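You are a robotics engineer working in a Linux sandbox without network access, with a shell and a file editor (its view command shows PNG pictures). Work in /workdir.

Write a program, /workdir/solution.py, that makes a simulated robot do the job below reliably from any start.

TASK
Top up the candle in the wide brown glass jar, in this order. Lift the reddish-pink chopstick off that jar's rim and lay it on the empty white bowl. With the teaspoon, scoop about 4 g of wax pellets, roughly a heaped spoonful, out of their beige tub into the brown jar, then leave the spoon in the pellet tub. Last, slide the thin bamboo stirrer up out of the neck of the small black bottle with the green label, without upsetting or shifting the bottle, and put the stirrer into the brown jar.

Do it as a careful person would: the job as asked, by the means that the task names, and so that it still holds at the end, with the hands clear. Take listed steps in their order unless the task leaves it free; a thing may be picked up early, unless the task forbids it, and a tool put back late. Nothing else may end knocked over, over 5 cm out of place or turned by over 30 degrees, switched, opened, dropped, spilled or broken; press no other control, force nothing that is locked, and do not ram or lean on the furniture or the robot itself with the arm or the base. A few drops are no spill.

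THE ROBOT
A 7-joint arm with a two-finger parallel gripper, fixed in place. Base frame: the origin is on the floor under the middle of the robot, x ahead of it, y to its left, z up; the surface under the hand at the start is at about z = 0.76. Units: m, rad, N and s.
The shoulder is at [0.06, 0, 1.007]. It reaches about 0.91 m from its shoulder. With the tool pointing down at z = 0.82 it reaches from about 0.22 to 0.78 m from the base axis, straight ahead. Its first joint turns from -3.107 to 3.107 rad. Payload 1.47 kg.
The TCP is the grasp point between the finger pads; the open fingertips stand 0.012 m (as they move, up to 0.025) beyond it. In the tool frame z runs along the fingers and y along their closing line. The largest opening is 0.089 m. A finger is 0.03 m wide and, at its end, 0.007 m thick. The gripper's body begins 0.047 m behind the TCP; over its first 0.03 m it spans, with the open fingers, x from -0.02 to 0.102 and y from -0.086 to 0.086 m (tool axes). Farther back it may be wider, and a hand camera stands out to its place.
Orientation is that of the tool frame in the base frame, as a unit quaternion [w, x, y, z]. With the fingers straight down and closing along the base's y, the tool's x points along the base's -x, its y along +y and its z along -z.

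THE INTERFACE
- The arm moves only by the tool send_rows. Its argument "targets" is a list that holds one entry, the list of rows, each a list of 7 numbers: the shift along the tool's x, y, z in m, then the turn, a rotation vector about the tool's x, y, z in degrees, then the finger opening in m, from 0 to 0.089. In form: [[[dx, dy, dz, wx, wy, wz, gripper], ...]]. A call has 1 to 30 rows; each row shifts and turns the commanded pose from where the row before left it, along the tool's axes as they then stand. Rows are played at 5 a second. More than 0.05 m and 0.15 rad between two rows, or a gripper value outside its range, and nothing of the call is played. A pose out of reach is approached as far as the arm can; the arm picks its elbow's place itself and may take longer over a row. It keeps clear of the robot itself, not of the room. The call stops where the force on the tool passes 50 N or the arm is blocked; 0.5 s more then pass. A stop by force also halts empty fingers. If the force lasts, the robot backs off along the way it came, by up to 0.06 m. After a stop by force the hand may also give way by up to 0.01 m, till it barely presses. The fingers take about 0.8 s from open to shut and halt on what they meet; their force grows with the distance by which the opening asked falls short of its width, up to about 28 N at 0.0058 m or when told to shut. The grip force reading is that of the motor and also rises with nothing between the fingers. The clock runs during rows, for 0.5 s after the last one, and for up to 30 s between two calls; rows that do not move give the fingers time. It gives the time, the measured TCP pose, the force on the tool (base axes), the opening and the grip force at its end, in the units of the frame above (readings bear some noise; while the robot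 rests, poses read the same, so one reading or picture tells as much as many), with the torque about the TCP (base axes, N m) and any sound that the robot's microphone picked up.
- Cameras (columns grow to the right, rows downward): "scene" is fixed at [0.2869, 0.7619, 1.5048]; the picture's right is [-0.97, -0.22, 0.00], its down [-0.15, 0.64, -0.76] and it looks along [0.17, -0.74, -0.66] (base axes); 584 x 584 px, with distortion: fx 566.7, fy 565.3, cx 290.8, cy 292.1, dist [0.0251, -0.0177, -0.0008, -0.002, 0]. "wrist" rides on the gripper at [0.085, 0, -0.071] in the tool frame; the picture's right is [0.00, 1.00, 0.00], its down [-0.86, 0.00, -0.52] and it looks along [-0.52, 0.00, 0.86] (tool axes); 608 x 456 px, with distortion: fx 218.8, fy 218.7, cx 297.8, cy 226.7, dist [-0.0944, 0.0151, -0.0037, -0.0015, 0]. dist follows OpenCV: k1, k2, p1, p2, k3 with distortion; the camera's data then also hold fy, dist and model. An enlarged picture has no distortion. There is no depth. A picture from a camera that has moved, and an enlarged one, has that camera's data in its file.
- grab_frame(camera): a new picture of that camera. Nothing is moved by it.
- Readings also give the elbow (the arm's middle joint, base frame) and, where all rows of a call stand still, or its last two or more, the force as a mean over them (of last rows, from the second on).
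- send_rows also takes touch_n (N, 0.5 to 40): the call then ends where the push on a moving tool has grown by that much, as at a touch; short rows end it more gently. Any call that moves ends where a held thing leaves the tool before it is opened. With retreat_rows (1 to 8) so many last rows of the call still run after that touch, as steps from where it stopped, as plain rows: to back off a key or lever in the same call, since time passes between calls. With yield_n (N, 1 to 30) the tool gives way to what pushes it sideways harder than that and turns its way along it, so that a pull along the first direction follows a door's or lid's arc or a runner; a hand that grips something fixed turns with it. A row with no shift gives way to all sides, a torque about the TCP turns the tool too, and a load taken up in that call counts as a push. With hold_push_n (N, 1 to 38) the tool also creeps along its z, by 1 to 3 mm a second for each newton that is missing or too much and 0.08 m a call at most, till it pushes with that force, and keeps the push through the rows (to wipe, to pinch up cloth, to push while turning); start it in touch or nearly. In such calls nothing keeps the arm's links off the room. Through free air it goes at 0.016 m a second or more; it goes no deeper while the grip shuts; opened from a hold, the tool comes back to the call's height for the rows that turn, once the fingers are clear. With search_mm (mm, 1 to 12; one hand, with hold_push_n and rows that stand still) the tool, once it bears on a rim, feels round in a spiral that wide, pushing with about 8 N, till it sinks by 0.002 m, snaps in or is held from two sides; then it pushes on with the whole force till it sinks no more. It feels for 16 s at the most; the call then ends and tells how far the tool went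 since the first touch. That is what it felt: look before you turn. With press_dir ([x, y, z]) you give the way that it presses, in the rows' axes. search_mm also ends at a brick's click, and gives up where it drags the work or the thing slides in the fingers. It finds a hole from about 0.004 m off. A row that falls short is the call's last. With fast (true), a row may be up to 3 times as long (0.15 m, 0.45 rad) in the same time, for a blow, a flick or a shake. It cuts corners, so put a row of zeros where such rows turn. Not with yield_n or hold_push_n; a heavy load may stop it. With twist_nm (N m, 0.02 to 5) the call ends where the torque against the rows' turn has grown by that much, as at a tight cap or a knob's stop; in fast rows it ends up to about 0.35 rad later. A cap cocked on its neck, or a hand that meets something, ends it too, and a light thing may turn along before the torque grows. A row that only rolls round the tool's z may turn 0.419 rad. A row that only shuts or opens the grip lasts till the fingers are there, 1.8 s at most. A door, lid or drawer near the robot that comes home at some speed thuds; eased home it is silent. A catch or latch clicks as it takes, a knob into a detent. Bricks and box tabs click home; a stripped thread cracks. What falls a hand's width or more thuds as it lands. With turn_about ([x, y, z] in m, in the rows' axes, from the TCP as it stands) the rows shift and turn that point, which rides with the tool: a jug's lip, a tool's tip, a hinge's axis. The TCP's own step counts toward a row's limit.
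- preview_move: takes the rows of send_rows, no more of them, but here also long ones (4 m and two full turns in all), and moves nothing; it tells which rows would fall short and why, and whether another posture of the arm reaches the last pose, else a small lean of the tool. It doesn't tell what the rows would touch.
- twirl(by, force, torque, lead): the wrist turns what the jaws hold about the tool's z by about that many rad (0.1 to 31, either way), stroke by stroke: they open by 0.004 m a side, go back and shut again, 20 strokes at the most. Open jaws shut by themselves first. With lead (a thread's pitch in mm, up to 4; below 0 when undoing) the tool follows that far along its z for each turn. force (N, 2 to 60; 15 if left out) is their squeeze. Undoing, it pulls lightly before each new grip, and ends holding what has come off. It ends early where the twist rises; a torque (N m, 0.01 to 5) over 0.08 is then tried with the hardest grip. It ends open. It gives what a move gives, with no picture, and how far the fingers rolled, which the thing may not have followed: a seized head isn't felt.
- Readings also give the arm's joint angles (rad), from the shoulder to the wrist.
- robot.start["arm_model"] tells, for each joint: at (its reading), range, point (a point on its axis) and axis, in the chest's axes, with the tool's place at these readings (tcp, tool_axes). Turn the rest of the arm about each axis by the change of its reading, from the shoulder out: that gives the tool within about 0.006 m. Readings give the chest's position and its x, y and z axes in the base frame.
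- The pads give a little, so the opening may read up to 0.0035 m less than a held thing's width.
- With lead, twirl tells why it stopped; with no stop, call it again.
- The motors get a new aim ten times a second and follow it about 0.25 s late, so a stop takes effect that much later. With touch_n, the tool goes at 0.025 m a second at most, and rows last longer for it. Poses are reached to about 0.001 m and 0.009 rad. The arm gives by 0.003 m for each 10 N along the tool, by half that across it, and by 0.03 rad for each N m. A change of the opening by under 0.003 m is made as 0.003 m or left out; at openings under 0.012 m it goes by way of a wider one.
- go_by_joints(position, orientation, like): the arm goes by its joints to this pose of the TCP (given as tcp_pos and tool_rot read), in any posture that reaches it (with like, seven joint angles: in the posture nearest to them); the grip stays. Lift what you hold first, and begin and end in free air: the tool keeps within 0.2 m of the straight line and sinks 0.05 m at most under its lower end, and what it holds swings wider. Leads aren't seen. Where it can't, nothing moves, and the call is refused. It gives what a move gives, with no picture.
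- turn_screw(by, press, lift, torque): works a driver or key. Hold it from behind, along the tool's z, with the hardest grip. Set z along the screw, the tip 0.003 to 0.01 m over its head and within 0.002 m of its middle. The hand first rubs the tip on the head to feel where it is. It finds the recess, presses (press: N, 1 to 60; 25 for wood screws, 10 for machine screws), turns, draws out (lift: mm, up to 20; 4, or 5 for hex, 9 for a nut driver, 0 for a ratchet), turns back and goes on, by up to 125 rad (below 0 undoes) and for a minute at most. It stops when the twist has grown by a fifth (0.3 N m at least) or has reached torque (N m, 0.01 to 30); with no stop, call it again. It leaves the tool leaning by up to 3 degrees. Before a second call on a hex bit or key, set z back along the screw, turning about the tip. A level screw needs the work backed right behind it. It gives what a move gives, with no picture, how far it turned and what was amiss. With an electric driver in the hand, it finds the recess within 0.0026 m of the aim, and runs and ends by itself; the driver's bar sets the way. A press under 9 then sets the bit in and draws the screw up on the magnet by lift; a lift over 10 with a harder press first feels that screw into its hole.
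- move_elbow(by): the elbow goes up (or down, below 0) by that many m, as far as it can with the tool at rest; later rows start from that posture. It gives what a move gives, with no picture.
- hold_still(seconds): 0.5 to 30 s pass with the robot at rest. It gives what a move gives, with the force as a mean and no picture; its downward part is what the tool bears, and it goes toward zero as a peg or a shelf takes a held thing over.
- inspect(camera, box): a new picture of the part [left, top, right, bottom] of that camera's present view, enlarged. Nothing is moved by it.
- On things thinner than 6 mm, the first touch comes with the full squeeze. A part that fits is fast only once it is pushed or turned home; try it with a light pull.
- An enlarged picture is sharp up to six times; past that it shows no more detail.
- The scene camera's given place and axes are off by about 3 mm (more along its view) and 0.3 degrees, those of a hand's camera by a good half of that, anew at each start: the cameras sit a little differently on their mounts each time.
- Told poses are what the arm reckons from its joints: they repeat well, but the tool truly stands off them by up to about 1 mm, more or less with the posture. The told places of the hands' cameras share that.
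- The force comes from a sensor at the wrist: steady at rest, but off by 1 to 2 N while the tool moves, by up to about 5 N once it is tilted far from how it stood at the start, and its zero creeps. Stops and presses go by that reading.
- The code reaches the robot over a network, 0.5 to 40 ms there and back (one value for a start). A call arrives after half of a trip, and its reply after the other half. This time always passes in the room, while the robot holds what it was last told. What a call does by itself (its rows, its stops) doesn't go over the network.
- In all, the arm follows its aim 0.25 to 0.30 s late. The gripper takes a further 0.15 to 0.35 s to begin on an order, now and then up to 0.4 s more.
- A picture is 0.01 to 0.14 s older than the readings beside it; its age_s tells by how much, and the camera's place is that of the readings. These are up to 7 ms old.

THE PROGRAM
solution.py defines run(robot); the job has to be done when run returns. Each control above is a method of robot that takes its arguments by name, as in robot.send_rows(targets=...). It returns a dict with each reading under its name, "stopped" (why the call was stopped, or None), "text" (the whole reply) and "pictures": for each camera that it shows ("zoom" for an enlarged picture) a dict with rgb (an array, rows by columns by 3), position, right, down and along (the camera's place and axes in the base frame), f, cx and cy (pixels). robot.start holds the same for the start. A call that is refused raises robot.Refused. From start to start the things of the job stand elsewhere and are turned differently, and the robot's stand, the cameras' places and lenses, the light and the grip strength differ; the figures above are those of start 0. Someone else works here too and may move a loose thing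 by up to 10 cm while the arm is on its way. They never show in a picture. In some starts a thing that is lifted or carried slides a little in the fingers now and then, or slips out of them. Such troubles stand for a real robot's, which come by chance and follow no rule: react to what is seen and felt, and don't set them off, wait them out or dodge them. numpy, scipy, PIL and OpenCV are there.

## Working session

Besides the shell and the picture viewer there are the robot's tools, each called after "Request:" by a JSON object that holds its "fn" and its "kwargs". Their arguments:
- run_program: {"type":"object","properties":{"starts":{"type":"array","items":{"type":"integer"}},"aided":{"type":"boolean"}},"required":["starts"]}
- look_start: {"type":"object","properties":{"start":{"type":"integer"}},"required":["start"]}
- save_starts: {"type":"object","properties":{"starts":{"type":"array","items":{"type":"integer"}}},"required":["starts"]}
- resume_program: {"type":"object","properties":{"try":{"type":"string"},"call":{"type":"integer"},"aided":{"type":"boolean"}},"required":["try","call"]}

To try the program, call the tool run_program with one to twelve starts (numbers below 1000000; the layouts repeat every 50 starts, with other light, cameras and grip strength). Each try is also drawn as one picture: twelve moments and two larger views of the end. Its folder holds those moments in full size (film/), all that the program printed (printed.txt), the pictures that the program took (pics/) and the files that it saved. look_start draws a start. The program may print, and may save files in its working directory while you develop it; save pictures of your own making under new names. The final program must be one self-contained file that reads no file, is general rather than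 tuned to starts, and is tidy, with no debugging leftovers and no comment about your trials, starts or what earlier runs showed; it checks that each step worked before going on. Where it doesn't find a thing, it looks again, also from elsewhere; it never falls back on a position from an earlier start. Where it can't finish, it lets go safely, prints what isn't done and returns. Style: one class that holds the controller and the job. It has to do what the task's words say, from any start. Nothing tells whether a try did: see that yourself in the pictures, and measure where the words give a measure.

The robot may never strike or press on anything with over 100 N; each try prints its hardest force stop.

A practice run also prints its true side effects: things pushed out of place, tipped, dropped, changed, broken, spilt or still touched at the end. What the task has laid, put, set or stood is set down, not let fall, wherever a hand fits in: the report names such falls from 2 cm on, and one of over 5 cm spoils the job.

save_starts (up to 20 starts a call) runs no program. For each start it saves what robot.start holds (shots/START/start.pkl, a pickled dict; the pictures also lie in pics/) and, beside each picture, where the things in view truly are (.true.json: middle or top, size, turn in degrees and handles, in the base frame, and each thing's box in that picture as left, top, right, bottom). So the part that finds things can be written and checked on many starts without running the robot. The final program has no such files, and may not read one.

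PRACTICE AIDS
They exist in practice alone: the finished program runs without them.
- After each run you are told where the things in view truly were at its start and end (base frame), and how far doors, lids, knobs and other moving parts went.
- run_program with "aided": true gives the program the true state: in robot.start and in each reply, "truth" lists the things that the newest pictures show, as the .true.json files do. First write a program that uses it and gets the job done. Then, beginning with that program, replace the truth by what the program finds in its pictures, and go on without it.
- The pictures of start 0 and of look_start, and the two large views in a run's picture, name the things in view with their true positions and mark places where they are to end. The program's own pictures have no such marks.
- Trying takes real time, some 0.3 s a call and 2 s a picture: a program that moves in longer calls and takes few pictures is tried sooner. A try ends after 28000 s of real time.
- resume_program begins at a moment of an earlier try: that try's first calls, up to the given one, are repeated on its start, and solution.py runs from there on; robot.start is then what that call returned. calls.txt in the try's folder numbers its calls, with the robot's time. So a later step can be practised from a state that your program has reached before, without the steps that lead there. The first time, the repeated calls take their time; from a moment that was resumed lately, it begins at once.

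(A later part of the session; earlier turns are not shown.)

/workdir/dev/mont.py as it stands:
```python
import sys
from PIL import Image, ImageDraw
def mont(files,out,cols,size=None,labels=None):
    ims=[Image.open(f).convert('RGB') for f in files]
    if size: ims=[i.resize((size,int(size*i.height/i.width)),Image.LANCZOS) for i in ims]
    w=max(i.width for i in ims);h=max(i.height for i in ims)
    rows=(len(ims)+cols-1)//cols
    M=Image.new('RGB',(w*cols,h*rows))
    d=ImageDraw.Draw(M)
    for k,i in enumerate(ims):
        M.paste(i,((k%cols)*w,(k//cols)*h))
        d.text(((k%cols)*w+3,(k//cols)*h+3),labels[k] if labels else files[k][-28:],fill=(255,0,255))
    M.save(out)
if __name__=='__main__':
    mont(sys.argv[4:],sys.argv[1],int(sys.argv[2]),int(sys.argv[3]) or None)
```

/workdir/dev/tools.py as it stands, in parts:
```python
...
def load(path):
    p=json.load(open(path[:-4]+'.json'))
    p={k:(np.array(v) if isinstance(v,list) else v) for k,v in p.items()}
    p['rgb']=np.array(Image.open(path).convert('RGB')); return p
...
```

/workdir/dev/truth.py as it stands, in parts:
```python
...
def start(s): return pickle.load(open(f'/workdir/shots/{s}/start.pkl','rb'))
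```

Request:
{"fn": "run_program", "kwargs": {"starts": [2000,2031,2043,2017,2027,2028,2019,2020,2025,2036,2047,2012]}}

```text
start 2000: the program ran to its end; ended at 208 s after 131 calls; force stops 0; side effects: none; picture: runs/026_start2000/film.png
truly, at the start (base frame, m): rosewood chopstick middle [0.602, -0.034, 0.843], turned 77.0 degrees; weighing bowl middle [0.556, -0.205, 0.788], turned -90.0 degrees; teaspoon middle [0.247, 0.289, 0.767], turned -102.0 degrees; wax pellet tub middle [0.419, 0.1, 0.804], turned -124.0 degrees; amber candle jar middle [0.609, -0.057, 0.817], turned -90.0 degrees; bamboo stirrer middle [0.762, 0.164, 0.838], turned 78.0 degrees; oil bottle middle [0.763, 0.17, 0.79], turned -102.0 degrees; rose petal middle [0.529, 0.054, 0.763], turned 8.0 degrees; rose petal middle [0.544, 0.068, 0.763], turned 6.0 degrees; rose petal middle [0.562, 0.049, 0.763], turned 11.0 degrees; rose petal middle [0.571, 0.055, 0.763], turned -80.0 degrees; rose petal middle [0.587, 0.048, 0.763], turned -57.0 degrees
truly, at the end (base frame, m): rosewood chopstick middle [0.545, -0.205, 0.82], turned -180.0 degrees; weighing bowl middle [0.556, -0.205, 0.788], turned -90.0 degrees; teaspoon middle [0.397, 0.101, 0.84], turned -6.0 degrees; wax pellet tub middle [0.419, 0.099, 0.804], turned -124.0 degrees; amber candle jar middle [0.609, -0.057, 0.817], turned -90.0 degrees; bamboo stirrer middle [0.608, -0.047, 0.811], turned -16.0 degrees; oil bottle middle [0.763, 0.17, 0.79], turned -102.0 degrees; rose petal middle [0.562, 0.049, 0.763], turned 11.0 degrees; rose petal middle [0.529, 0.054, 0.763], turned 8.0 degrees; rose petal middle [0.571, 0.055, 0.763], turned -80.0 degrees; rose petal middle [0.587, 0.048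, 0.763], turned -57.0 degrees; rose petal middle [0.544, 0.068, 0.763], turned 6.0 degrees; rose bud middle [0.651, 0.024, 0.765], turned -79.0 degrees; rose bud middle [0.66, 0.012, 0.765], turned -78.0 degrees; dark chopstick middle [0.791, -0.012, 0.851], turned 45.0 degrees; rose bud middle [0.656, 0.035, 0.766], turned 105.0 degrees
truly, parts that move: lighter key slides from 0 (shut) to 4 (open) mm: -0 at the start, -0 to -0 on the way, -0 at the end
The job is done.

start 2031: the program ran to its end; ended at 208 s after 129 calls; force stops 0; side effects: none; picture: runs/026_start2031/film.png
truly, at the start (base frame, m): rosewood chopstick middle [0.662, 0.332, 0.843], turned 123.0 degrees; weighing bowl middle [0.765, 0.186, 0.788], turned -55.0 degrees; teaspoon middle [0.305, 0.479, 0.767], turned -43.0 degrees; wax pellet tub middle [0.368, 0.165, 0.804], turned 88.0 degrees; amber candle jar middle [0.683, 0.32, 0.817], turned -45.0 degrees; bamboo stirrer middle [0.634, 0.585, 0.838], turned 123.0 degrees; oil bottle middle [0.631, 0.59, 0.79], turned -57.0 degrees
truly, at the end (base frame, m): rosewood chopstick middle [0.762, 0.181, 0.82], turned -135.0 degrees; weighing bowl middle [0.765, 0.186, 0.788], turned -55.0 degrees; teaspoon middle [0.35, 0.154, 0.84], turned 29.0 degrees; wax pellet tub middle [0.369, 0.165, 0.804], turned 88.0 degrees; amber candle jar middle [0.683, 0.32, 0.817], turned -45.0 degrees; bamboo stirrer middle [0.683, 0.329, 0.812], turned -26.0 degrees; oil bottle middle [0.631, 0.59, 0.79], turned -57.0 degrees; rose petal middle [0.575, 0.361, 0.763], turned 56.0 degrees; rose petal middle [0.548, 0.341, 0.763], turned 53.0 degrees; rose petal middle [0.577, 0.372, 0.763], turned -35.0 degrees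; rose petal middle [0.593, 0.379, 0.763], turned -12.0 degrees; rose petal middle [0.549, 0.362, 0.763], turned 51.0 degrees; rose bud middle [0.655, 0.408, 0.765], turned -34.0 degrees; rose bud middle [0.67, 0.404, 0.765], turned -33.0 degrees; rose bud middle [0.65, 0.418, 0.766], turned 150.0 degrees; dark chopstick middle [0.78, 0.48, 0.851], turned 90.0 degrees
truly, parts that move: lighter key slides from 0 (shut) to 4 (open) mm: -0 at the start, -0 to -0 on the way, -0 at the end
The job is done.

start 2043: the program ran to its end; ended at 209 s after 135 calls; force stops 0; side effects: none; picture: runs/026_start2043/film.png
truly, at the start (base frame, m): rosewood chopstick middle [0.284, 0.652, 0.843], turned 168.0 degrees; weighing bowl middle [0.466, 0.566, 0.788], turned 109.0 degrees; teaspoon middle [0.333, 0.367, 0.767], turned 57.0 degrees; wax pellet tub middle [0.108, 0.339, 0.804], turned 98.0 degrees; amber candle jar middle [0.307, 0.659, 0.817], turned 0.0 degrees; bamboo stirrer middle [0.085, 0.812, 0.838], turned 168.0 degrees; oil bottle middle [0.079, 0.813, 0.79], turned -12.0 degrees; rose candle middle [-0.068, 0.755, 0.801], turned 8.0 degrees; lighter key middle [-0.262, 0.575, 0.78], slid to -0.0 (shut 0.0, open 0.004); rose petal middle [0.109, 0.674, 0.763], turned -12.0 degrees; star anise middle [0.068, 0.708, 0.767], turned 17.0 degrees; star anise middle [0.09, 0.694, 0.765], turned -12.0 degrees; star anise middle [0.082, 0.707, 0.765], turned -16.0 degrees; star anise middle [0.107, 0.704, 0.768], turned 31.0 degrees; star anise middle [0.091, 0.718, 0.768], turned -9.0 degrees; star anise lid middle [0.086, 0.714, 0.763], turned 0.0 degrees
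truly, at the end (base frame, m): rosewood chopstick middle [0.468, 0.555, 0.82], turned -90.0 degrees; weighing bowl middle [0.466, 0.566, 0.788], turned 109.0 degrees; teaspoon middle [0.102, 0.321, 0.839], turned 73.0 degrees; wax pellet tub middle [0.108, 0.339, 0.804], turned 98.0 degrees; amber candle jar middle [0.307, 0.659, 0.817], turned 0.0 degrees; bamboo stirrer middle [0.313, 0.651, 0.811], turned -167.0 degrees; oil bottle middle [0.079, 0.813, 0.79], turned -12.0 degrees; rose petal middle [0.201, 0.612, 0.763], turned 101.0 degrees; rose petal middle [0.196, 0.579, 0.763], turned 98.0 degrees; rose petal middle [0.195, 0.621, 0.763], turned 10.0 degrees; rose petal middle [0.202, 0.637, 0.763], turned 33.0 degrees; rose petal middle [0.182, 0.594, 0.763], turned 96.0 degrees; rose bud middle [0.225, 0.701, 0.765], turned 11.0 degrees; rose bud middle [0.238, 0.71, 0.765], turned 12.0 degrees; rose bud middle [0.214, 0.706, 0.766], turned -165.0 degrees; dark chopstick middle [0.262, 0.841, 0.851], turned 135.0 degrees
truly, parts that move: lighter key slides from 0 (shut) to 4 (open) mm: -0 at the start, -0 to -0 on the way, -0 at the end
The job is done.

start 2017: the program ran to its end; ended at 205 s after 132 calls; force stops 0; side effects: none; picture: runs/026_start2017/film.png
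truly, at the start (base frame, m): rosewood chopstick middle [0.697, 0.296, 0.843], turned 123.0 degrees; weighing bowl middle [0.795, 0.103, 0.788], turned -131.0 degrees; teaspoon middle [0.236, 0.31, 0.767], turned -53.0 degrees; wax pellet tub middle [0.484, 0.056, 0.804], turned 67.0 degrees; amber candle jar middle [0.719, 0.285, 0.817], turned -45.0 degrees; bamboo stirrer middle [0.67, 0.549, 0.838], turned 123.0 degrees; oil bottle middle [0.666, 0.554, 0.79], turned -57.0 degrees
truly, at the end (base frame, m): rosewood chopstick middle [0.788, 0.093, 0.82], turned -135.0 degrees; weighing bowl middle [0.795, 0.103, 0.788], turned -131.0 degrees; teaspoon middle [0.466, 0.046, 0.839], turned 24.0 degrees; wax pellet tub middle [0.485, 0.056, 0.804], turned 67.0 degrees; amber candle jar middle [0.719, 0.285, 0.817], turned -45.0 degrees; bamboo stirrer middle [0.719, 0.292, 0.811], turned -36.0 degrees; oil bottle middle [0.666, 0.555, 0.79], turned -57.0 degrees; rose petal middle [0.61, 0.326, 0.763], turned 56.0 degrees; rose petal middle [0.583, 0.306, 0.763], turned 53.0 degrees; rose petal middle [0.613, 0.337, 0.763], turned -35.0 degrees; rose petal middle [0.628, 0.343, 0.763], turned -12.0 degrees; rose bud middle [0.691, 0.372, 0.765], turned -34.0 degrees; rose bud middle [0.705, 0.369, 0.765], turned -33.0 degrees; rose bud middle [0.686, 0.383, 0.766], turned 150.0 degrees; dark chopstick middle [0.815, 0.445, 0.851], turned 90.0 degrees; rose bud middle [0.715, 0.383, 0.767], turned -70.0 degrees
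truly, parts that move: lighter key slides from 0 (shut) to 4 (open) mm: -0 at the start, -0 to -0 on the way, -0 at the end
The job is done.

start 2027: the program ran to its end; ended at 208 s after 133 calls; force stops 0; side effects: none; picture: runs/026_start2027/film.png
truly, at the start (base frame, m): rosewood chopstick middle [0.662, 0.332, 0.843], turned 123.0 degrees; weighing bowl middle [0.807, 0.191, 0.788], turned 111.0 degrees; teaspoon middle [0.199, 0.282, 0.767], turned 128.0 degrees; wax pellet tub middle [0.408, 0.138, 0.804], turned -86.0 degrees; amber candle jar middle [0.683, 0.32, 0.817], turned -45.0 degrees; bamboo stirrer middle [0.634, 0.585, 0.838], turned 123.0 degrees; oil bottle middle [0.631, 0.59, 0.79], turned -57.0 degrees
truly, at the end (base frame, m): rosewood chopstick middle [0.799, 0.176, 0.82], turned -120.0 degrees; weighing bowl middle [0.807, 0.191, 0.788], turned 111.0 degrees; teaspoon middle [0.39, 0.127, 0.839], turned 28.0 degrees; wax pellet tub middle [0.409, 0.137, 0.804], turned -86.0 degrees; amber candle jar middle [0.683, 0.32, 0.817], turned -45.0 degrees; bamboo stirrer middle [0.691, 0.329, 0.812], turned -57.0 degrees; oil bottle middle [0.631, 0.59, 0.79], turned -57.0 degrees; rose petal middle [0.575, 0.361, 0.763], turned 56.0 degrees; rose petal middle [0.548, 0.341, 0.763], turned 53.0 degrees; rose petal middle [0.577, 0.372, 0.763], turned -35.0 degrees; rose petal middle [0.593, 0.379, 0.763], turned -12.0 degrees; rose petal middle [0.549, 0.362, 0.763], turned 51.0 degrees; rose bud middle [0.655, 0.408, 0.765], turned -34.0 degrees; rose bud middle [0.67, 0.404, 0.765], turned -33.0 degrees; rose bud middle [0.65, 0.418, 0.766], turned 150.0 degrees; dark chopstick middle [0.78, 0.48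, 0.851], turned 90.0 degrees
truly, parts that move: lighter key slides from 0 (shut) to 4 (open) mm: -0 at the start, -0 to -0 on the way, -0 at the end
The job is done.

start 2028: the program ran to its end; ended at 216 s after 140 calls; force stops 0; side effects: none; picture: runs/026_start2028/film.png
truly, at the start (base frame, m): rosewood chopstick middle [0.602, -0.334, 0.843], turned 77.0 degrees; weighing bowl middle [0.583, -0.518, 0.788], turned -77.0 degrees; teaspoon middle [0.246, -0.101, 0.767], turned -111.0 degrees; wax pellet tub middle [0.386, -0.117, 0.804], turned -53.0 degrees; amber candle jar middle [0.609, -0.357, 0.817], turned -90.0 degrees; bamboo stirrer middle [0.762, -0.136, 0.838], turned 78.0 degrees; oil bottle middle [0.763, -0.13, 0.79], turned -102.0 degrees; rose petal middle [0.529, -0.246, 0.763], turned 8.0 degrees
truly, at the end (base frame, m): rosewood chopstick middle [0.573, -0.518, 0.82], turned 180.0 degrees; weighing bowl middle [0.583, -0.518, 0.788], turned -77.0 degrees; teaspoon middle [0.368, -0.106, 0.839], turned -30.0 degrees; wax pellet tub middle [0.386, -0.117, 0.804], turned -53.0 degrees; amber candle jar middle [0.609, -0.357, 0.817], turned -90.0 degrees; bamboo stirrer middle [0.601, -0.349, 0.812], turned -117.0 degrees; oil bottle middle [0.763, -0.13, 0.79], turned -102.0 degrees; rose petal middle [0.562, -0.251, 0.763], turned 11.0 degrees; rose petal middle [0.529, -0.246, 0.763], turned 8.0 degrees; rose petal middle [0.571, -0.245, 0.763], turned -80.0 degrees; rose petal middle [0.587, -0.252, 0.763], turned -57.0 degrees; rose petal middle [0.544, -0.232, 0.763], turned 6.0 degrees; rose bud middle [0.651, -0.276, 0.765], turned -79.0 degrees; rose bud middle [0.66, -0.288, 0.765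], turned -78.0 degrees; rose bud middle [0.656, -0.265, 0.766], turned 105.0 degrees; dark chopstick middle [0.791, -0.312, 0.851], turned 45.0 degrees
truly, parts that move: lighter key slides from 0 (shut) to 4 (open) mm: -0 at the start, -0 to -0 on the way, -0 at the end
Trying to spoon the pellets into the jar: the arm was blocked (forearm on the robot's body); the commanded pose is now the measured one.
The job is done.

start 2019: the program ran to its end; ended at 232 s after 159 calls; force stops 0; side effects: none; picture: runs/026_start2019/film.png
truly, at the start (base frame, m): rosewood chopstick middle [0.652, -0.234, 0.843], turned 78.0 degrees; weighing bowl middle [0.617, -0.419, 0.788], turned -115.0 degrees; teaspoon middle [0.352, 0.047, 0.767], turned 0.0 degrees; wax pellet tub middle [0.475, -0.177, 0.804], turned 107.0 degrees; amber candle jar middle [0.659, -0.257, 0.817], turned -90.0 degrees; bamboo stirrer middle [0.812, -0.035, 0.838], turned 78.0 degrees; oil bottle middle [0.813, -0.029, 0.79], turned -102.0 degrees; rose petal middle [0.579, -0.146, 0.763], turned 8.0 degrees; rose petal middle [0.594, -0.132, 0.763], turned 6.0 degrees; rose petal middle [0.614, -0.159, 0.763], turned -119.0 degrees; rose petal middle [0.612, -0.151, 0.763], turned 11.0 degrees; rose petal middle [0.621, -0.145, 0.763], turned -80.0 degrees
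truly, at the end (base frame, m): rosewood chopstick middle [0.607, -0.418, 0.82], turned -180.0 degrees; weighing bowl middle [0.617, -0.419, 0.788], turned -115.0 degrees; teaspoon middle [0.456, -0.17, 0.839], turned -22.0 degrees; wax pellet tub middle [0.475, -0.177, 0.804], turned 107.0 degrees; amber candle jar middle [0.659, -0.257, 0.817], turned -90.0 degrees; bamboo stirrer middle [0.67, -0.265, 0.812], turned -143.0 degrees; oil bottle middle [0.813, -0.029, 0.79], turned -102.0 degrees; rose petal middle [0.614, -0.159, 0.763], turned -119.0 degrees; rose petal middle [0.612, -0.151, 0.763], turned 11.0 degrees; rose petal middle [0.579, -0.146, 0.763], turned 8.0 degrees; rose petal middle [0.621, -0.145, 0.763], turned -80.0 degrees; rose petal middle [0.637, -0.152, 0.763], turned -57.0 degrees; rose petal middle [0.671, -0.192, 0.762], turned 7.0 degrees; rose petal middle [0.594, -0.132, 0.763], turned 6.0 degrees; rose bud middle [0.701, -0.175, 0.765], turned -79.0 degrees; rose bud middle [0.71, -0.188, 0.765], turned -78.0 degrees
truly, parts that move: lighter key slides from 0 (shut) to 4 (open) mm: -0 at the start, -0 to -0 on the way, -0 at the end
Trying to spoon the pellets into the jar: the spoon was moved.
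The job is done.

start 2020: the program ran to its end; ended at 204 s after 134 calls; force stops 0; side effects: none; picture: runs/026_start2020/film.png
truly, at the start (base frame, m): rosewood chopstick middle [0.473, -0.45, 0.843], turned 33.0 degrees; weighing bowl middle [0.422, -0.689, 0.788], turned -92.0 degrees; teaspoon middle [0.504, 0.019, 0.767], turned -127.0 degrees; wax pellet tub middle [0.178, -0.337, 0.804], turned -79.0 degrees; amber candle jar middle [0.461, -0.471, 0.817], turned -135.0 degrees; bamboo stirrer middle [0.726, -0.422, 0.838], turned 33.0 degrees; oil bottle middle [0.731, -0.419, 0.79], turned -147.0 degrees
truly, at the end (base frame, m): rosewood chopstick middle [0.412, -0.68, 0.82], turned 135.0 degrees; weighing bowl middle [0.422, -0.689, 0.788], turned -92.0 degrees; teaspoon middle [0.165, -0.321, 0.84], turned -47.0 degrees; wax pellet tub middle [0.176, -0.342, 0.804], turned -79.0 degrees; amber candle jar middle [0.461, -0.471, 0.817], turned -135.0 degrees; bamboo stirrer middle [0.469, -0.477, 0.811], turned 74.0 degrees; oil bottle middle [0.731, -0.419, 0.79], turned -147.0 degrees; rose petal middle [0.503, -0.362, 0.763], turned -34.0 degrees; rose petal middle [0.483, -0.336, 0.763], turned -37.0 degrees; rose petal middle [0.52, -0.381, 0.763], turned -102.0 degrees; rose petal middle [0.513, -0.365, 0.763], turned -125.0 degrees; rose petal middle [0.503, -0.337, 0.763], turned -39.0 degrees; rose bud middle [0.549, -0.443, 0.765], turned -124.0 degrees; rose bud middle [0.546, -0.458, 0.765], turned -123.0 degrees; dark chopstick middle [0.622, -0.568, 0.851], turned 0.0 degrees; rose bud middle [0.56, -0.438, 0.766], turned 60.0 degrees
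truly, parts that move: lighter key slides from 0 (shut) to 4 (open) mm: -0 at the start, -0 to -0 on the way, -0 at the end
The job is done.

start 2025: the program ran to its end; ended at 200 s after 130 calls; force stops 0; side effects: none; picture: runs/026_start2025/film.png
truly, at the start (base frame, m): rosewood chopstick middle [0.234, 0.702, 0.843], turned 168.0 degrees; weighing bowl middle [0.412, 0.583, 0.788], turned 3.0 degrees; teaspoon middle [0.222, 0.527, 0.767], turned 62.0 degrees; wax pellet tub middle [0.358, 0.392, 0.804], turned -179.0 degrees; amber candle jar middle [0.257, 0.709, 0.817], turned 0.0 degrees; bamboo stirrer middle [0.035, 0.862, 0.838], turned 168.0 degrees; oil bottle middle [0.029, 0.863, 0.79], turned -12.0 degrees
truly, at the end (base frame, m): rosewood chopstick middle [0.413, 0.572, 0.82], turned -90.0 degrees; weighing bowl middle [0.412, 0.583, 0.788], turned 3.0 degrees; teaspoon middle [0.351, 0.372, 0.838], turned 75.0 degrees; wax pellet tub middle [0.358, 0.392, 0.804], turned -179.0 degrees; amber candle jar middle [0.257, 0.709, 0.817], turned 0.0 degrees; bamboo stirrer middle [0.264, 0.715, 0.811], turned 161.0 degrees; oil bottle middle [0.028, 0.863, 0.79], turned -11.0 degrees; rose petal middle [0.151, 0.662, 0.763], turned 101.0 degrees; rose petal middle [0.146, 0.629, 0.763], turned 98.0 degrees; rose petal middle [0.145, 0.671, 0.763], turned 10.0 degrees; rose petal middle [0.152, 0.687, 0.763], turned 33.0 degrees; rose petal middle [0.132, 0.644, 0.763], turned 96.0 degrees; rose bud middle [0.175, 0.751, 0.765], turned 11.0 degrees; rose bud middle [0.188, 0.76, 0.765], turned 12.0 degrees; rose bud middle [0.164, 0.756, 0.766], turned -165.0 degrees; dark chopstick middle [0.212, 0.891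, 0.851], turned 135.0 degrees
The job is done.

start 2036: the program ran to its end; ended at 207 s after 138 calls; force stops 0; side effects: none; picture: runs/026_start2036/film.png
truly, at the start (base frame, m): rosewood chopstick middle [0.602, -0.284, 0.843], turned 77.0 degrees; weighing bowl middle [0.527, -0.492, 0.788], turned 115.0 degrees; teaspoon middle [0.484, 0.047, 0.767], turned -164.0 degrees; wax pellet tub middle [0.261, -0.111, 0.804], turned 177.0 degrees; amber candle jar middle [0.609, -0.307, 0.817], turned -90.0 degrees; bamboo stirrer middle [0.762, -0.086, 0.838], turned 78.0 degrees; oil bottle middle [0.763, -0.08, 0.79], turned -102.0 degrees; rose petal middle [0.529, -0.196, 0.763], turned 8.0 degrees; rose petal middle [0.562, -0.201, 0.763], turned 11.0 degrees; rose petal middle [0.571, -0.195, 0.763], turned -80.0 degrees
truly, at the end (base frame, m): rosewood chopstick middle [0.517, -0.489, 0.82], turned 165.0 degrees; weighing bowl middle [0.527, -0.492, 0.788], turned 115.0 degrees; teaspoon middle [0.244, -0.1, 0.839], turned -27.0 degrees; wax pellet tub middle [0.262, -0.111, 0.804], turned 177.0 degrees; amber candle jar middle [0.609, -0.307, 0.817], turned -90.0 degrees; bamboo stirrer middle [0.615, -0.315, 0.812], turned -166.0 degrees; oil bottle middle [0.763, -0.079, 0.79], turned -102.0 degrees; rose petal middle [0.562, -0.201, 0.763], turned 11.0 degrees; rose petal middle [0.529, -0.196, 0.763], turned 8.0 degrees; rose petal middle [0.571, -0.195, 0.763], turned -80.0 degrees; rose petal middle [0.587, -0.202, 0.763], turned -57.0 degrees; rose bud middle [0.651, -0.226, 0.765], turned -79.0 degrees; rose bud middle [0.66, -0.238, 0.765], turned -78.0 degrees; rose bud middle [0.656, -0.215, 0.766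], turned 105.0 degrees; dark chopstick middle [0.791, -0.262, 0.851], turned 45.0 degrees; rose bud middle [0.676, -0.235, 0.767], turned -115.0 degrees
truly, parts that move: lighter key slides from 0 (shut) to 4 (open) mm: -0 at the start, -0 to -0 on the way, -0 at the end
The job is done.

start 2047: the program ran to its end; ended at 199 s after 132 calls; force stops 0; side effects: none; picture: runs/026_start2047/film.png
truly, at the start (base frame, m): rosewood chopstick middle [0.652, -0.234, 0.843], turned 78.0 degrees; weighing bowl middle [0.676, -0.449, 0.788], turned -95.0 degrees; teaspoon middle [0.403, 0.043, 0.767], turned -66.0 degrees; wax pellet tub middle [0.408, -0.315, 0.804], turned -134.0 degrees; amber candle jar middle [0.659, -0.257, 0.817], turned -90.0 degrees; bamboo stirrer middle [0.812, -0.035, 0.838], turned 78.0 degrees; oil bottle middle [0.813, -0.029, 0.79], turned -102.0 degrees
truly, at the end (base frame, m): rosewood chopstick middle [0.661, -0.449, 0.82], turned -180.0 degrees; weighing bowl middle [0.676, -0.449, 0.788], turned -95.0 degrees; teaspoon middle [0.388, -0.307, 0.839], turned -21.0 degrees; wax pellet tub middle [0.408, -0.316, 0.804], turned -134.0 degrees; amber candle jar middle [0.659, -0.257, 0.817], turned -90.0 degrees; bamboo stirrer middle [0.673, -0.258, 0.812], turned 105.0 degrees; oil bottle middle [0.813, -0.029, 0.79], turned -102.0 degrees; rose petal middle [0.612, -0.151, 0.763], turned 11.0 degrees; rose petal middle [0.579, -0.146, 0.763], turned 8.0 degrees; rose petal middle [0.621, -0.145, 0.763], turned -80.0 degrees; rose petal middle [0.637, -0.152, 0.763], turned -57.0 degrees; rose petal middle [0.671, -0.192, 0.762], turned 7.0 degrees; rose petal middle [0.594, -0.132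, 0.763], turned 6.0 degrees; rose bud middle [0.701, -0.175, 0.765], turned -79.0 degrees; rose bud middle [0.71, -0.188, 0.765], turned -78.0 degrees; rose bud middle [0.706, -0.164, 0.766], turned 105.0 degrees
truly, parts that move: lighter key slides from 0 (shut) to 4 (open) mm: -0 at the start, -0 to -0 on the way, -0 at the end
The job is done.

start 2012: the program ran to its end; ended at 244 s after 161 calls; force stops 0; side effects: none; picture: runs/026_start2012/film.png
truly, at the start (base frame, m): rosewood chopstick middle [0.602, -0.334, 0.843], turned 77.0 degrees; weighing bowl middle [0.551, -0.527, 0.788], turned 1.0 degrees; teaspoon middle [0.394, -0.162, 0.767], turned -63.0 degrees; wax pellet tub middle [0.314, -0.454, 0.804], turned 137.0 degrees; amber candle jar middle [0.609, -0.357, 0.817], turned -90.0 degrees; bamboo stirrer middle [0.762, -0.136, 0.838], turned 78.0 degrees; oil bottle middle [0.763, -0.13, 0.79], turned -102.0 degrees
truly, at the end (base frame, m): rosewood chopstick middle [0.529, -0.522, 0.82], turned 165.0 degrees; weighing bowl middle [0.551, -0.527, 0.788], turned 1.0 degrees; teaspoon middle [0.297, -0.441, 0.839], turned -31.0 degrees; wax pellet tub middle [0.314, -0.454, 0.804], turned 137.0 degrees; amber candle jar middle [0.609, -0.357, 0.817], turned -90.0 degrees; bamboo stirrer middle [0.614, -0.347, 0.812], turned -46.0 degrees; oil bottle middle [0.763, -0.128, 0.79], turned -101.0 degrees; rose petal middle [0.562, -0.251, 0.763], turned 11.0 degrees; rose petal middle [0.529, -0.246, 0.763], turned 8.0 degrees; rose petal middle [0.571, -0.245, 0.763], turned -80.0 degrees; rose petal middle [0.587, -0.252, 0.763], turned -57.0 degrees; rose bud middle [0.651, -0.276, 0.765], turned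 -79.0 degrees; rose bud middle [0.66, -0.288, 0.765], turned -78.0 degrees; rose bud middle [0.656, -0.265, 0.766], turned 105.0 degrees; dark chopstick middle [0.791, -0.312, 0.851], turned 45.0 degrees; rose bud middle [0.676, -0.285, 0.767], turned -115.0 degrees
Trying to spoon the pellets into the jar: the spoon slipped out of the fingers.
The job is done.
```

```bash
cd /workdir
cmp solution.py dev/final_2.py && echo same; sed -n 44,86p runs/026_start2028/calls.txt | tr '\n' ';'; echo; ls runs/026_start2028/film; grep -l "blocked" runs/*/printed.txt runs/*/log.jsonl 2>/dev/null
python3 - <<'E'
import json,glob
for f in sorted(glob.glob('/workdir/runs/026_start2028/pics/*.json'))[12:28]:
    p=json.load(open(f)); print(f[-14:],p['position'],p['along'])
E
```

```text
same
44 60.5 s grab_frame;45 63.8 s go_by_joints;46 64.9 s send_rows;47 66.5 s send_rows;48 68.5 s go_by_joints;49 68.6 s grab_frame;50 70.8 s go_by_joints;51 70.8 s grab_frame;52 75.9 s go_by_joints;53 75.9 s grab_frame;54 78.0 s send_rows;55 82.3 s go_by_joints;56 82.3 s preview_move;57 83.8 s send_rows;58 83.8 s grab_frame;59 86.9 s send_rows;60 86.9 s grab_frame;61 87.9 s send_rows;62 89.7 s send_rows;63 90.5 s send_rows;64 92.0 s send_rows;65 93.2 s send_rows;66 94.9 s send_rows;67 95.0 s grab_frame;68 96.3 s send_rows;69 100.5 s go_by_joints;70 100.5 s preview_move;71 101.7 s send_rows;72 101.7 s grab_frame;73 101.8 s grab_frame;74 106.1 s send_rows;75 112.6 s send_rows;76 116.8 s send_rows;77 123.3 s send_rows;78 123.3 s grab_frame;79 130.2 s send_rows;80 132.2 s send_rows;81 133.7 s hold_still;82 138.0 s send_rows;83 139.1 s send_rows;84 140.8 s go_by_joints;85 140.8 s grab_frame;86 140.9 s preview_move;
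00_0s.png
01_18s.png
02_30s.png
03_49s.png
04_69s.png
05_88s.png
06_101s.png
07_123s.png
08_146s.png
09_173s.png
10_193s.png
11_216s.png
runs/026_start2028/printed.txt
044_wrist.json [0.5817, -0.5179, 1.121] [-0.2661, 0.2663, -0.9264]
046_wrist.json [0.5819, -0.5178, 1.1402] [-0.2675, 0.2661, -0.9261]
049_wrist.json [0.5738, -0.3465, 1.1085] [-0.0009, -0.136, -0.9907]
051_wrist.json [0.6083, -0.3563, 1.1204] [-0.3152, 0.2058, -0.9264]
053_wrist.json [0.3842, -0.1174, 1.1194] [-0.3546, 0.1309, -0.9258]
061_wrist.json [0.6077, -0.3574, 1.1201] [-0.3137, 0.2109, -0.9258]
063_wrist.json [0.3842, -0.1176, 1.1203] [-0.3501, 0.1324, -0.9273]
067_wrist.json [0.2275, -0.1436, 1.1197] [-0.2851, 0.2512, -0.925]
074_wrist.json [0.2197, -0.1658, 0.9342] [0.1605, 0.4147, -0.8957]
076_wrist.json [0.2189, -0.167, 0.8773] [0.1614, 0.4145, -0.8956]
085_wrist.json [0.219, -0.166, 0.9854] [0.1615, 0.4088, -0.8982]
091_wrist.json [0.4352, -0.1888, 1.0022] [-0.4111, -0.1595, -0.8975]
092_wrist.json [0.4352, -0.1887, 1.0021] [-0.411, -0.1598, -0.8975]
100_wrist.json [0.6282, -0.3546, 0.9859] [-0.41, -0.1626, -0.8974]
109_wrist.json [0.6082, -0.3567, 1.0901] [-0.1365, 0.505, -0.8523]
113_wrist.json [0.4503, -0.0567, 1.0027] [-0.3791, 0.2293, -0.8965]
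```

View /workdir/runs/026_start2028/film.png

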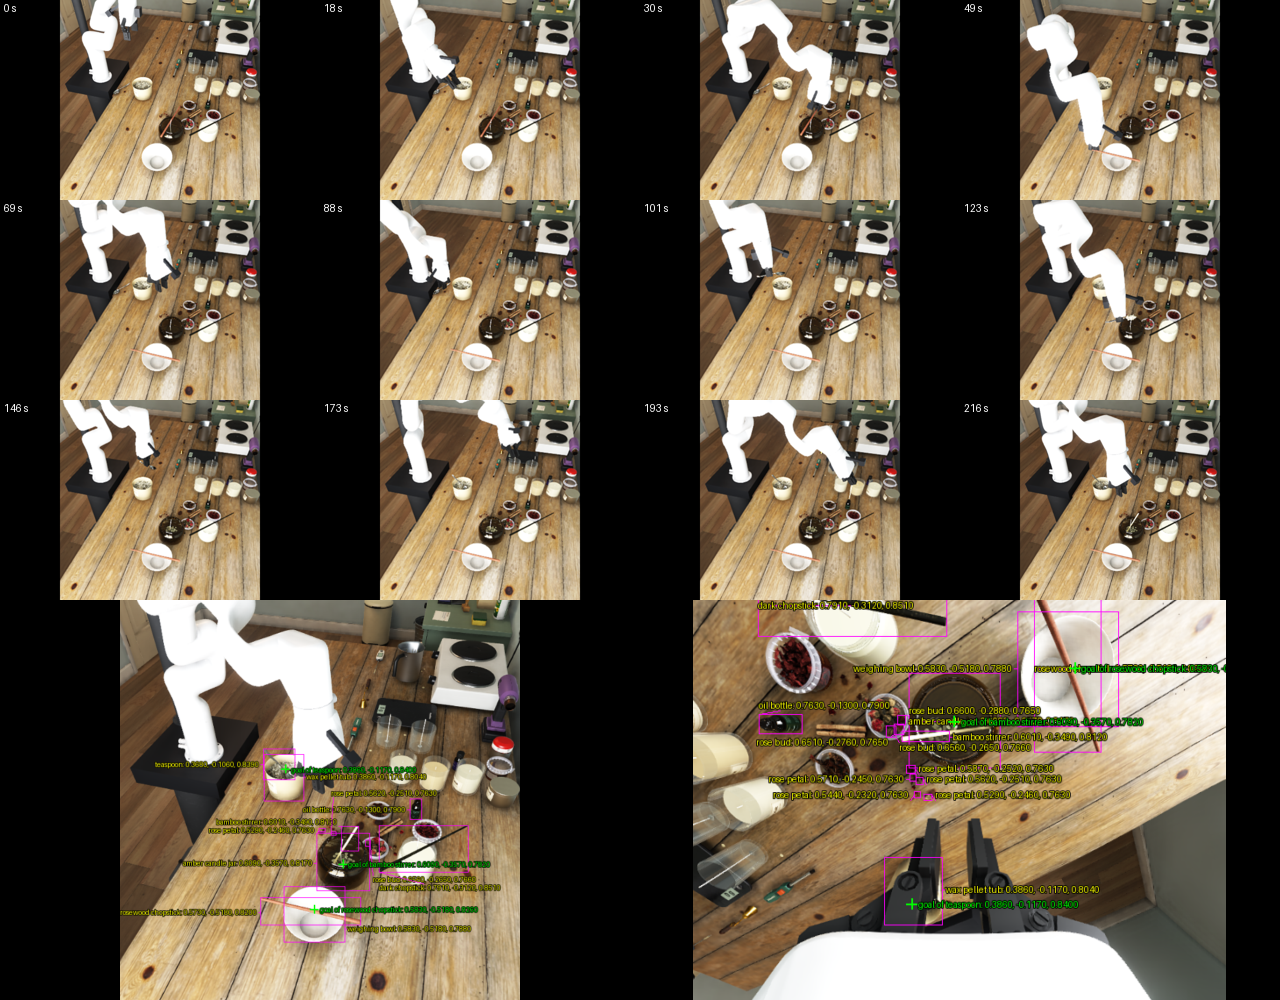

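```bash
cd /workdir; cat > solution.py <<'E'
import cv2
def run(robot):
    print(robot.start['text'][:900])
    cv2.imwrite('scene.png', robot.grab_frame(camera='scene')['pictures']['scene']['rgb'][...,::-1])
E
python3 - <<'E'
import json,glob,numpy as np
R=[]
for f in sorted(glob.glob('/workdir/runs/01[7-9]*/log.jsonl')+glob.glob('/workdir/runs/02[0-4]*/log.jsonl')):
    for l in open(f):
        d=json.loads(l)
        if d['joint angles'] and d['what']=='go_by_joints': R.append((d['joint angles'],f[14:25],d['n'],d['tag'],d['tcp_pos']))
J=np.array([r[0] for r in R]); print(len(J),J.min(0),J.max(0))
for k in np.argsort(J[:,1])[:10]: print(R[k])
E
```

```text
1581 [-2.033 -1.482 -1.044  0.644 -2.667 -0.607 -2.855] [2.498 1.065 0.969 2.862 1.374 1.847 2.979]
([0.072, -1.482, -0.244, 2.796, -0.326, 1.679, 0.489], '021_start36', 136, 'leans tub', [0.1966, -0.0769, 1.0065])
([-0.045, -1.461, -0.223, 2.7, -0.323, 1.754, 0.545], '020_start28', 46, 'find spoon', [0.1738, -0.0985, 1.0365])
([-0.068, -1.443, -0.234, 2.698, -0.323, 1.733, 0.52], '020_start28', 65, 'find spoon', [0.177, -0.1022, 1.0363])
([0.103, -1.438, -0.213, 2.704, -0.304, 1.726, 0.492], '021_start36', 5, 'find tub', [0.1948, -0.0745, 1.036])
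([0.103, -1.438, -0.213, 2.702, -0.302, 1.726, 0.489], '024_start36', 5, 'find tub', [0.1947, -0.074, 1.0363])
([-1.541, -1.433, -0.035, 2.766, 0.309, 1.847, -1.644], '020_start28', 68, 'find spoon', [0.1401, -0.0934, 1.0201])
([0.098, -1.428, -0.218, 2.7, -0.304, 1.717, 0.489], '021_start36', 67, 'find tub', [0.1962, -0.0759, 1.0367])
([0.098, -1.426, -0.218, 2.698, -0.304, 1.721, 0.494], '021_start36', 47, 'find tub', [0.1957, -0.0754, 1.0363])
([0.098, -1.424, -0.22, 2.698, -0.304, 1.721, 0.489], '021_start36', 132, 'find tub', [0.1959, -0.0761, 1.0361])
([0.195, -1.419, -0.218, 2.697, -0.304, 1.716, 0.494], '020_start32', 46, 'find spoon', [0.2042, -0.0623, 1.0367])
```

Request:
{"fn": "resume_program", "kwargs": {"try": "026_start2028", "call": 45}}

```text
start 2028: the program ran to its end; ended at 64 s after 1 calls; force stops 0; side effects: none; picture: runs/027_start2028/film.png
truly, at the start (base frame, m): rosewood chopstick middle [0.602, -0.334, 0.843], turned 77.0 degrees; weighing bowl middle [0.583, -0.518, 0.788], turned -77.0 degrees; teaspoon middle [0.246, -0.101, 0.767], turned -111.0 degrees; wax pellet tub middle [0.386, -0.117, 0.804], turned -53.0 degrees; amber candle jar middle [0.609, -0.357, 0.817], turned -90.0 degrees; bamboo stirrer middle [0.762, -0.136, 0.838], turned 78.0 degrees; oil bottle middle [0.763, -0.13, 0.79], turned -102.0 degrees; rose petal middle [0.529, -0.246, 0.763], turned 8.0 degrees
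truly, at the end (base frame, m): rosewood chopstick middle [0.573, -0.518, 0.82], turned 180.0 degrees; weighing bowl middle [0.583, -0.518, 0.788], turned -77.0 degrees; teaspoon middle [0.246, -0.101, 0.767], turned -111.0 degrees; wax pellet tub middle [0.386, -0.117, 0.804], turned -53.0 degrees; amber candle jar middle [0.609, -0.357, 0.817], turned -90.0 degrees; bamboo stirrer middle [0.762, -0.136, 0.838], turned 78.0 degrees; oil bottle middle [0.763, -0.13, 0.79], turned -102.0 degrees
time_s: 64.1
tcp_pos: [0.1722, -0.0954, 1.0372]
tool_rot: [0.025, 0.936, -0.344, 0.074]
contact_force: [0.3, -0.2, 0.3]
torque: [0.02, 0.05, 0.0]
opening: 0.0179
grasp_force: 0.0
joint angles: [-1.312, -1.452, 0.201, 2.7, 0.291, 1.751, -0.497]
elbow: [-0.002, 0.2779, 1.0929]
chest position: [-0.0, 0.0001, 1.007]
chest axes: [[1.0, 0.0, 0.0], [0.0, 1.0, 0.0], [0.0, 0.0, 1.0]]
```

```bash
cd /workdir; cp dev/final_2.py solution.py; ls runs/027_start2028; python3 dev/mont.py dev/m1.png 3 500 runs/027_start2028/scene.png runs/025_start1015/film/11*.png runs/025_start1007/film/00*.png
```

```text
calls.txt
film
film.png
pics
printed.txt
scene.png
solution.py
```

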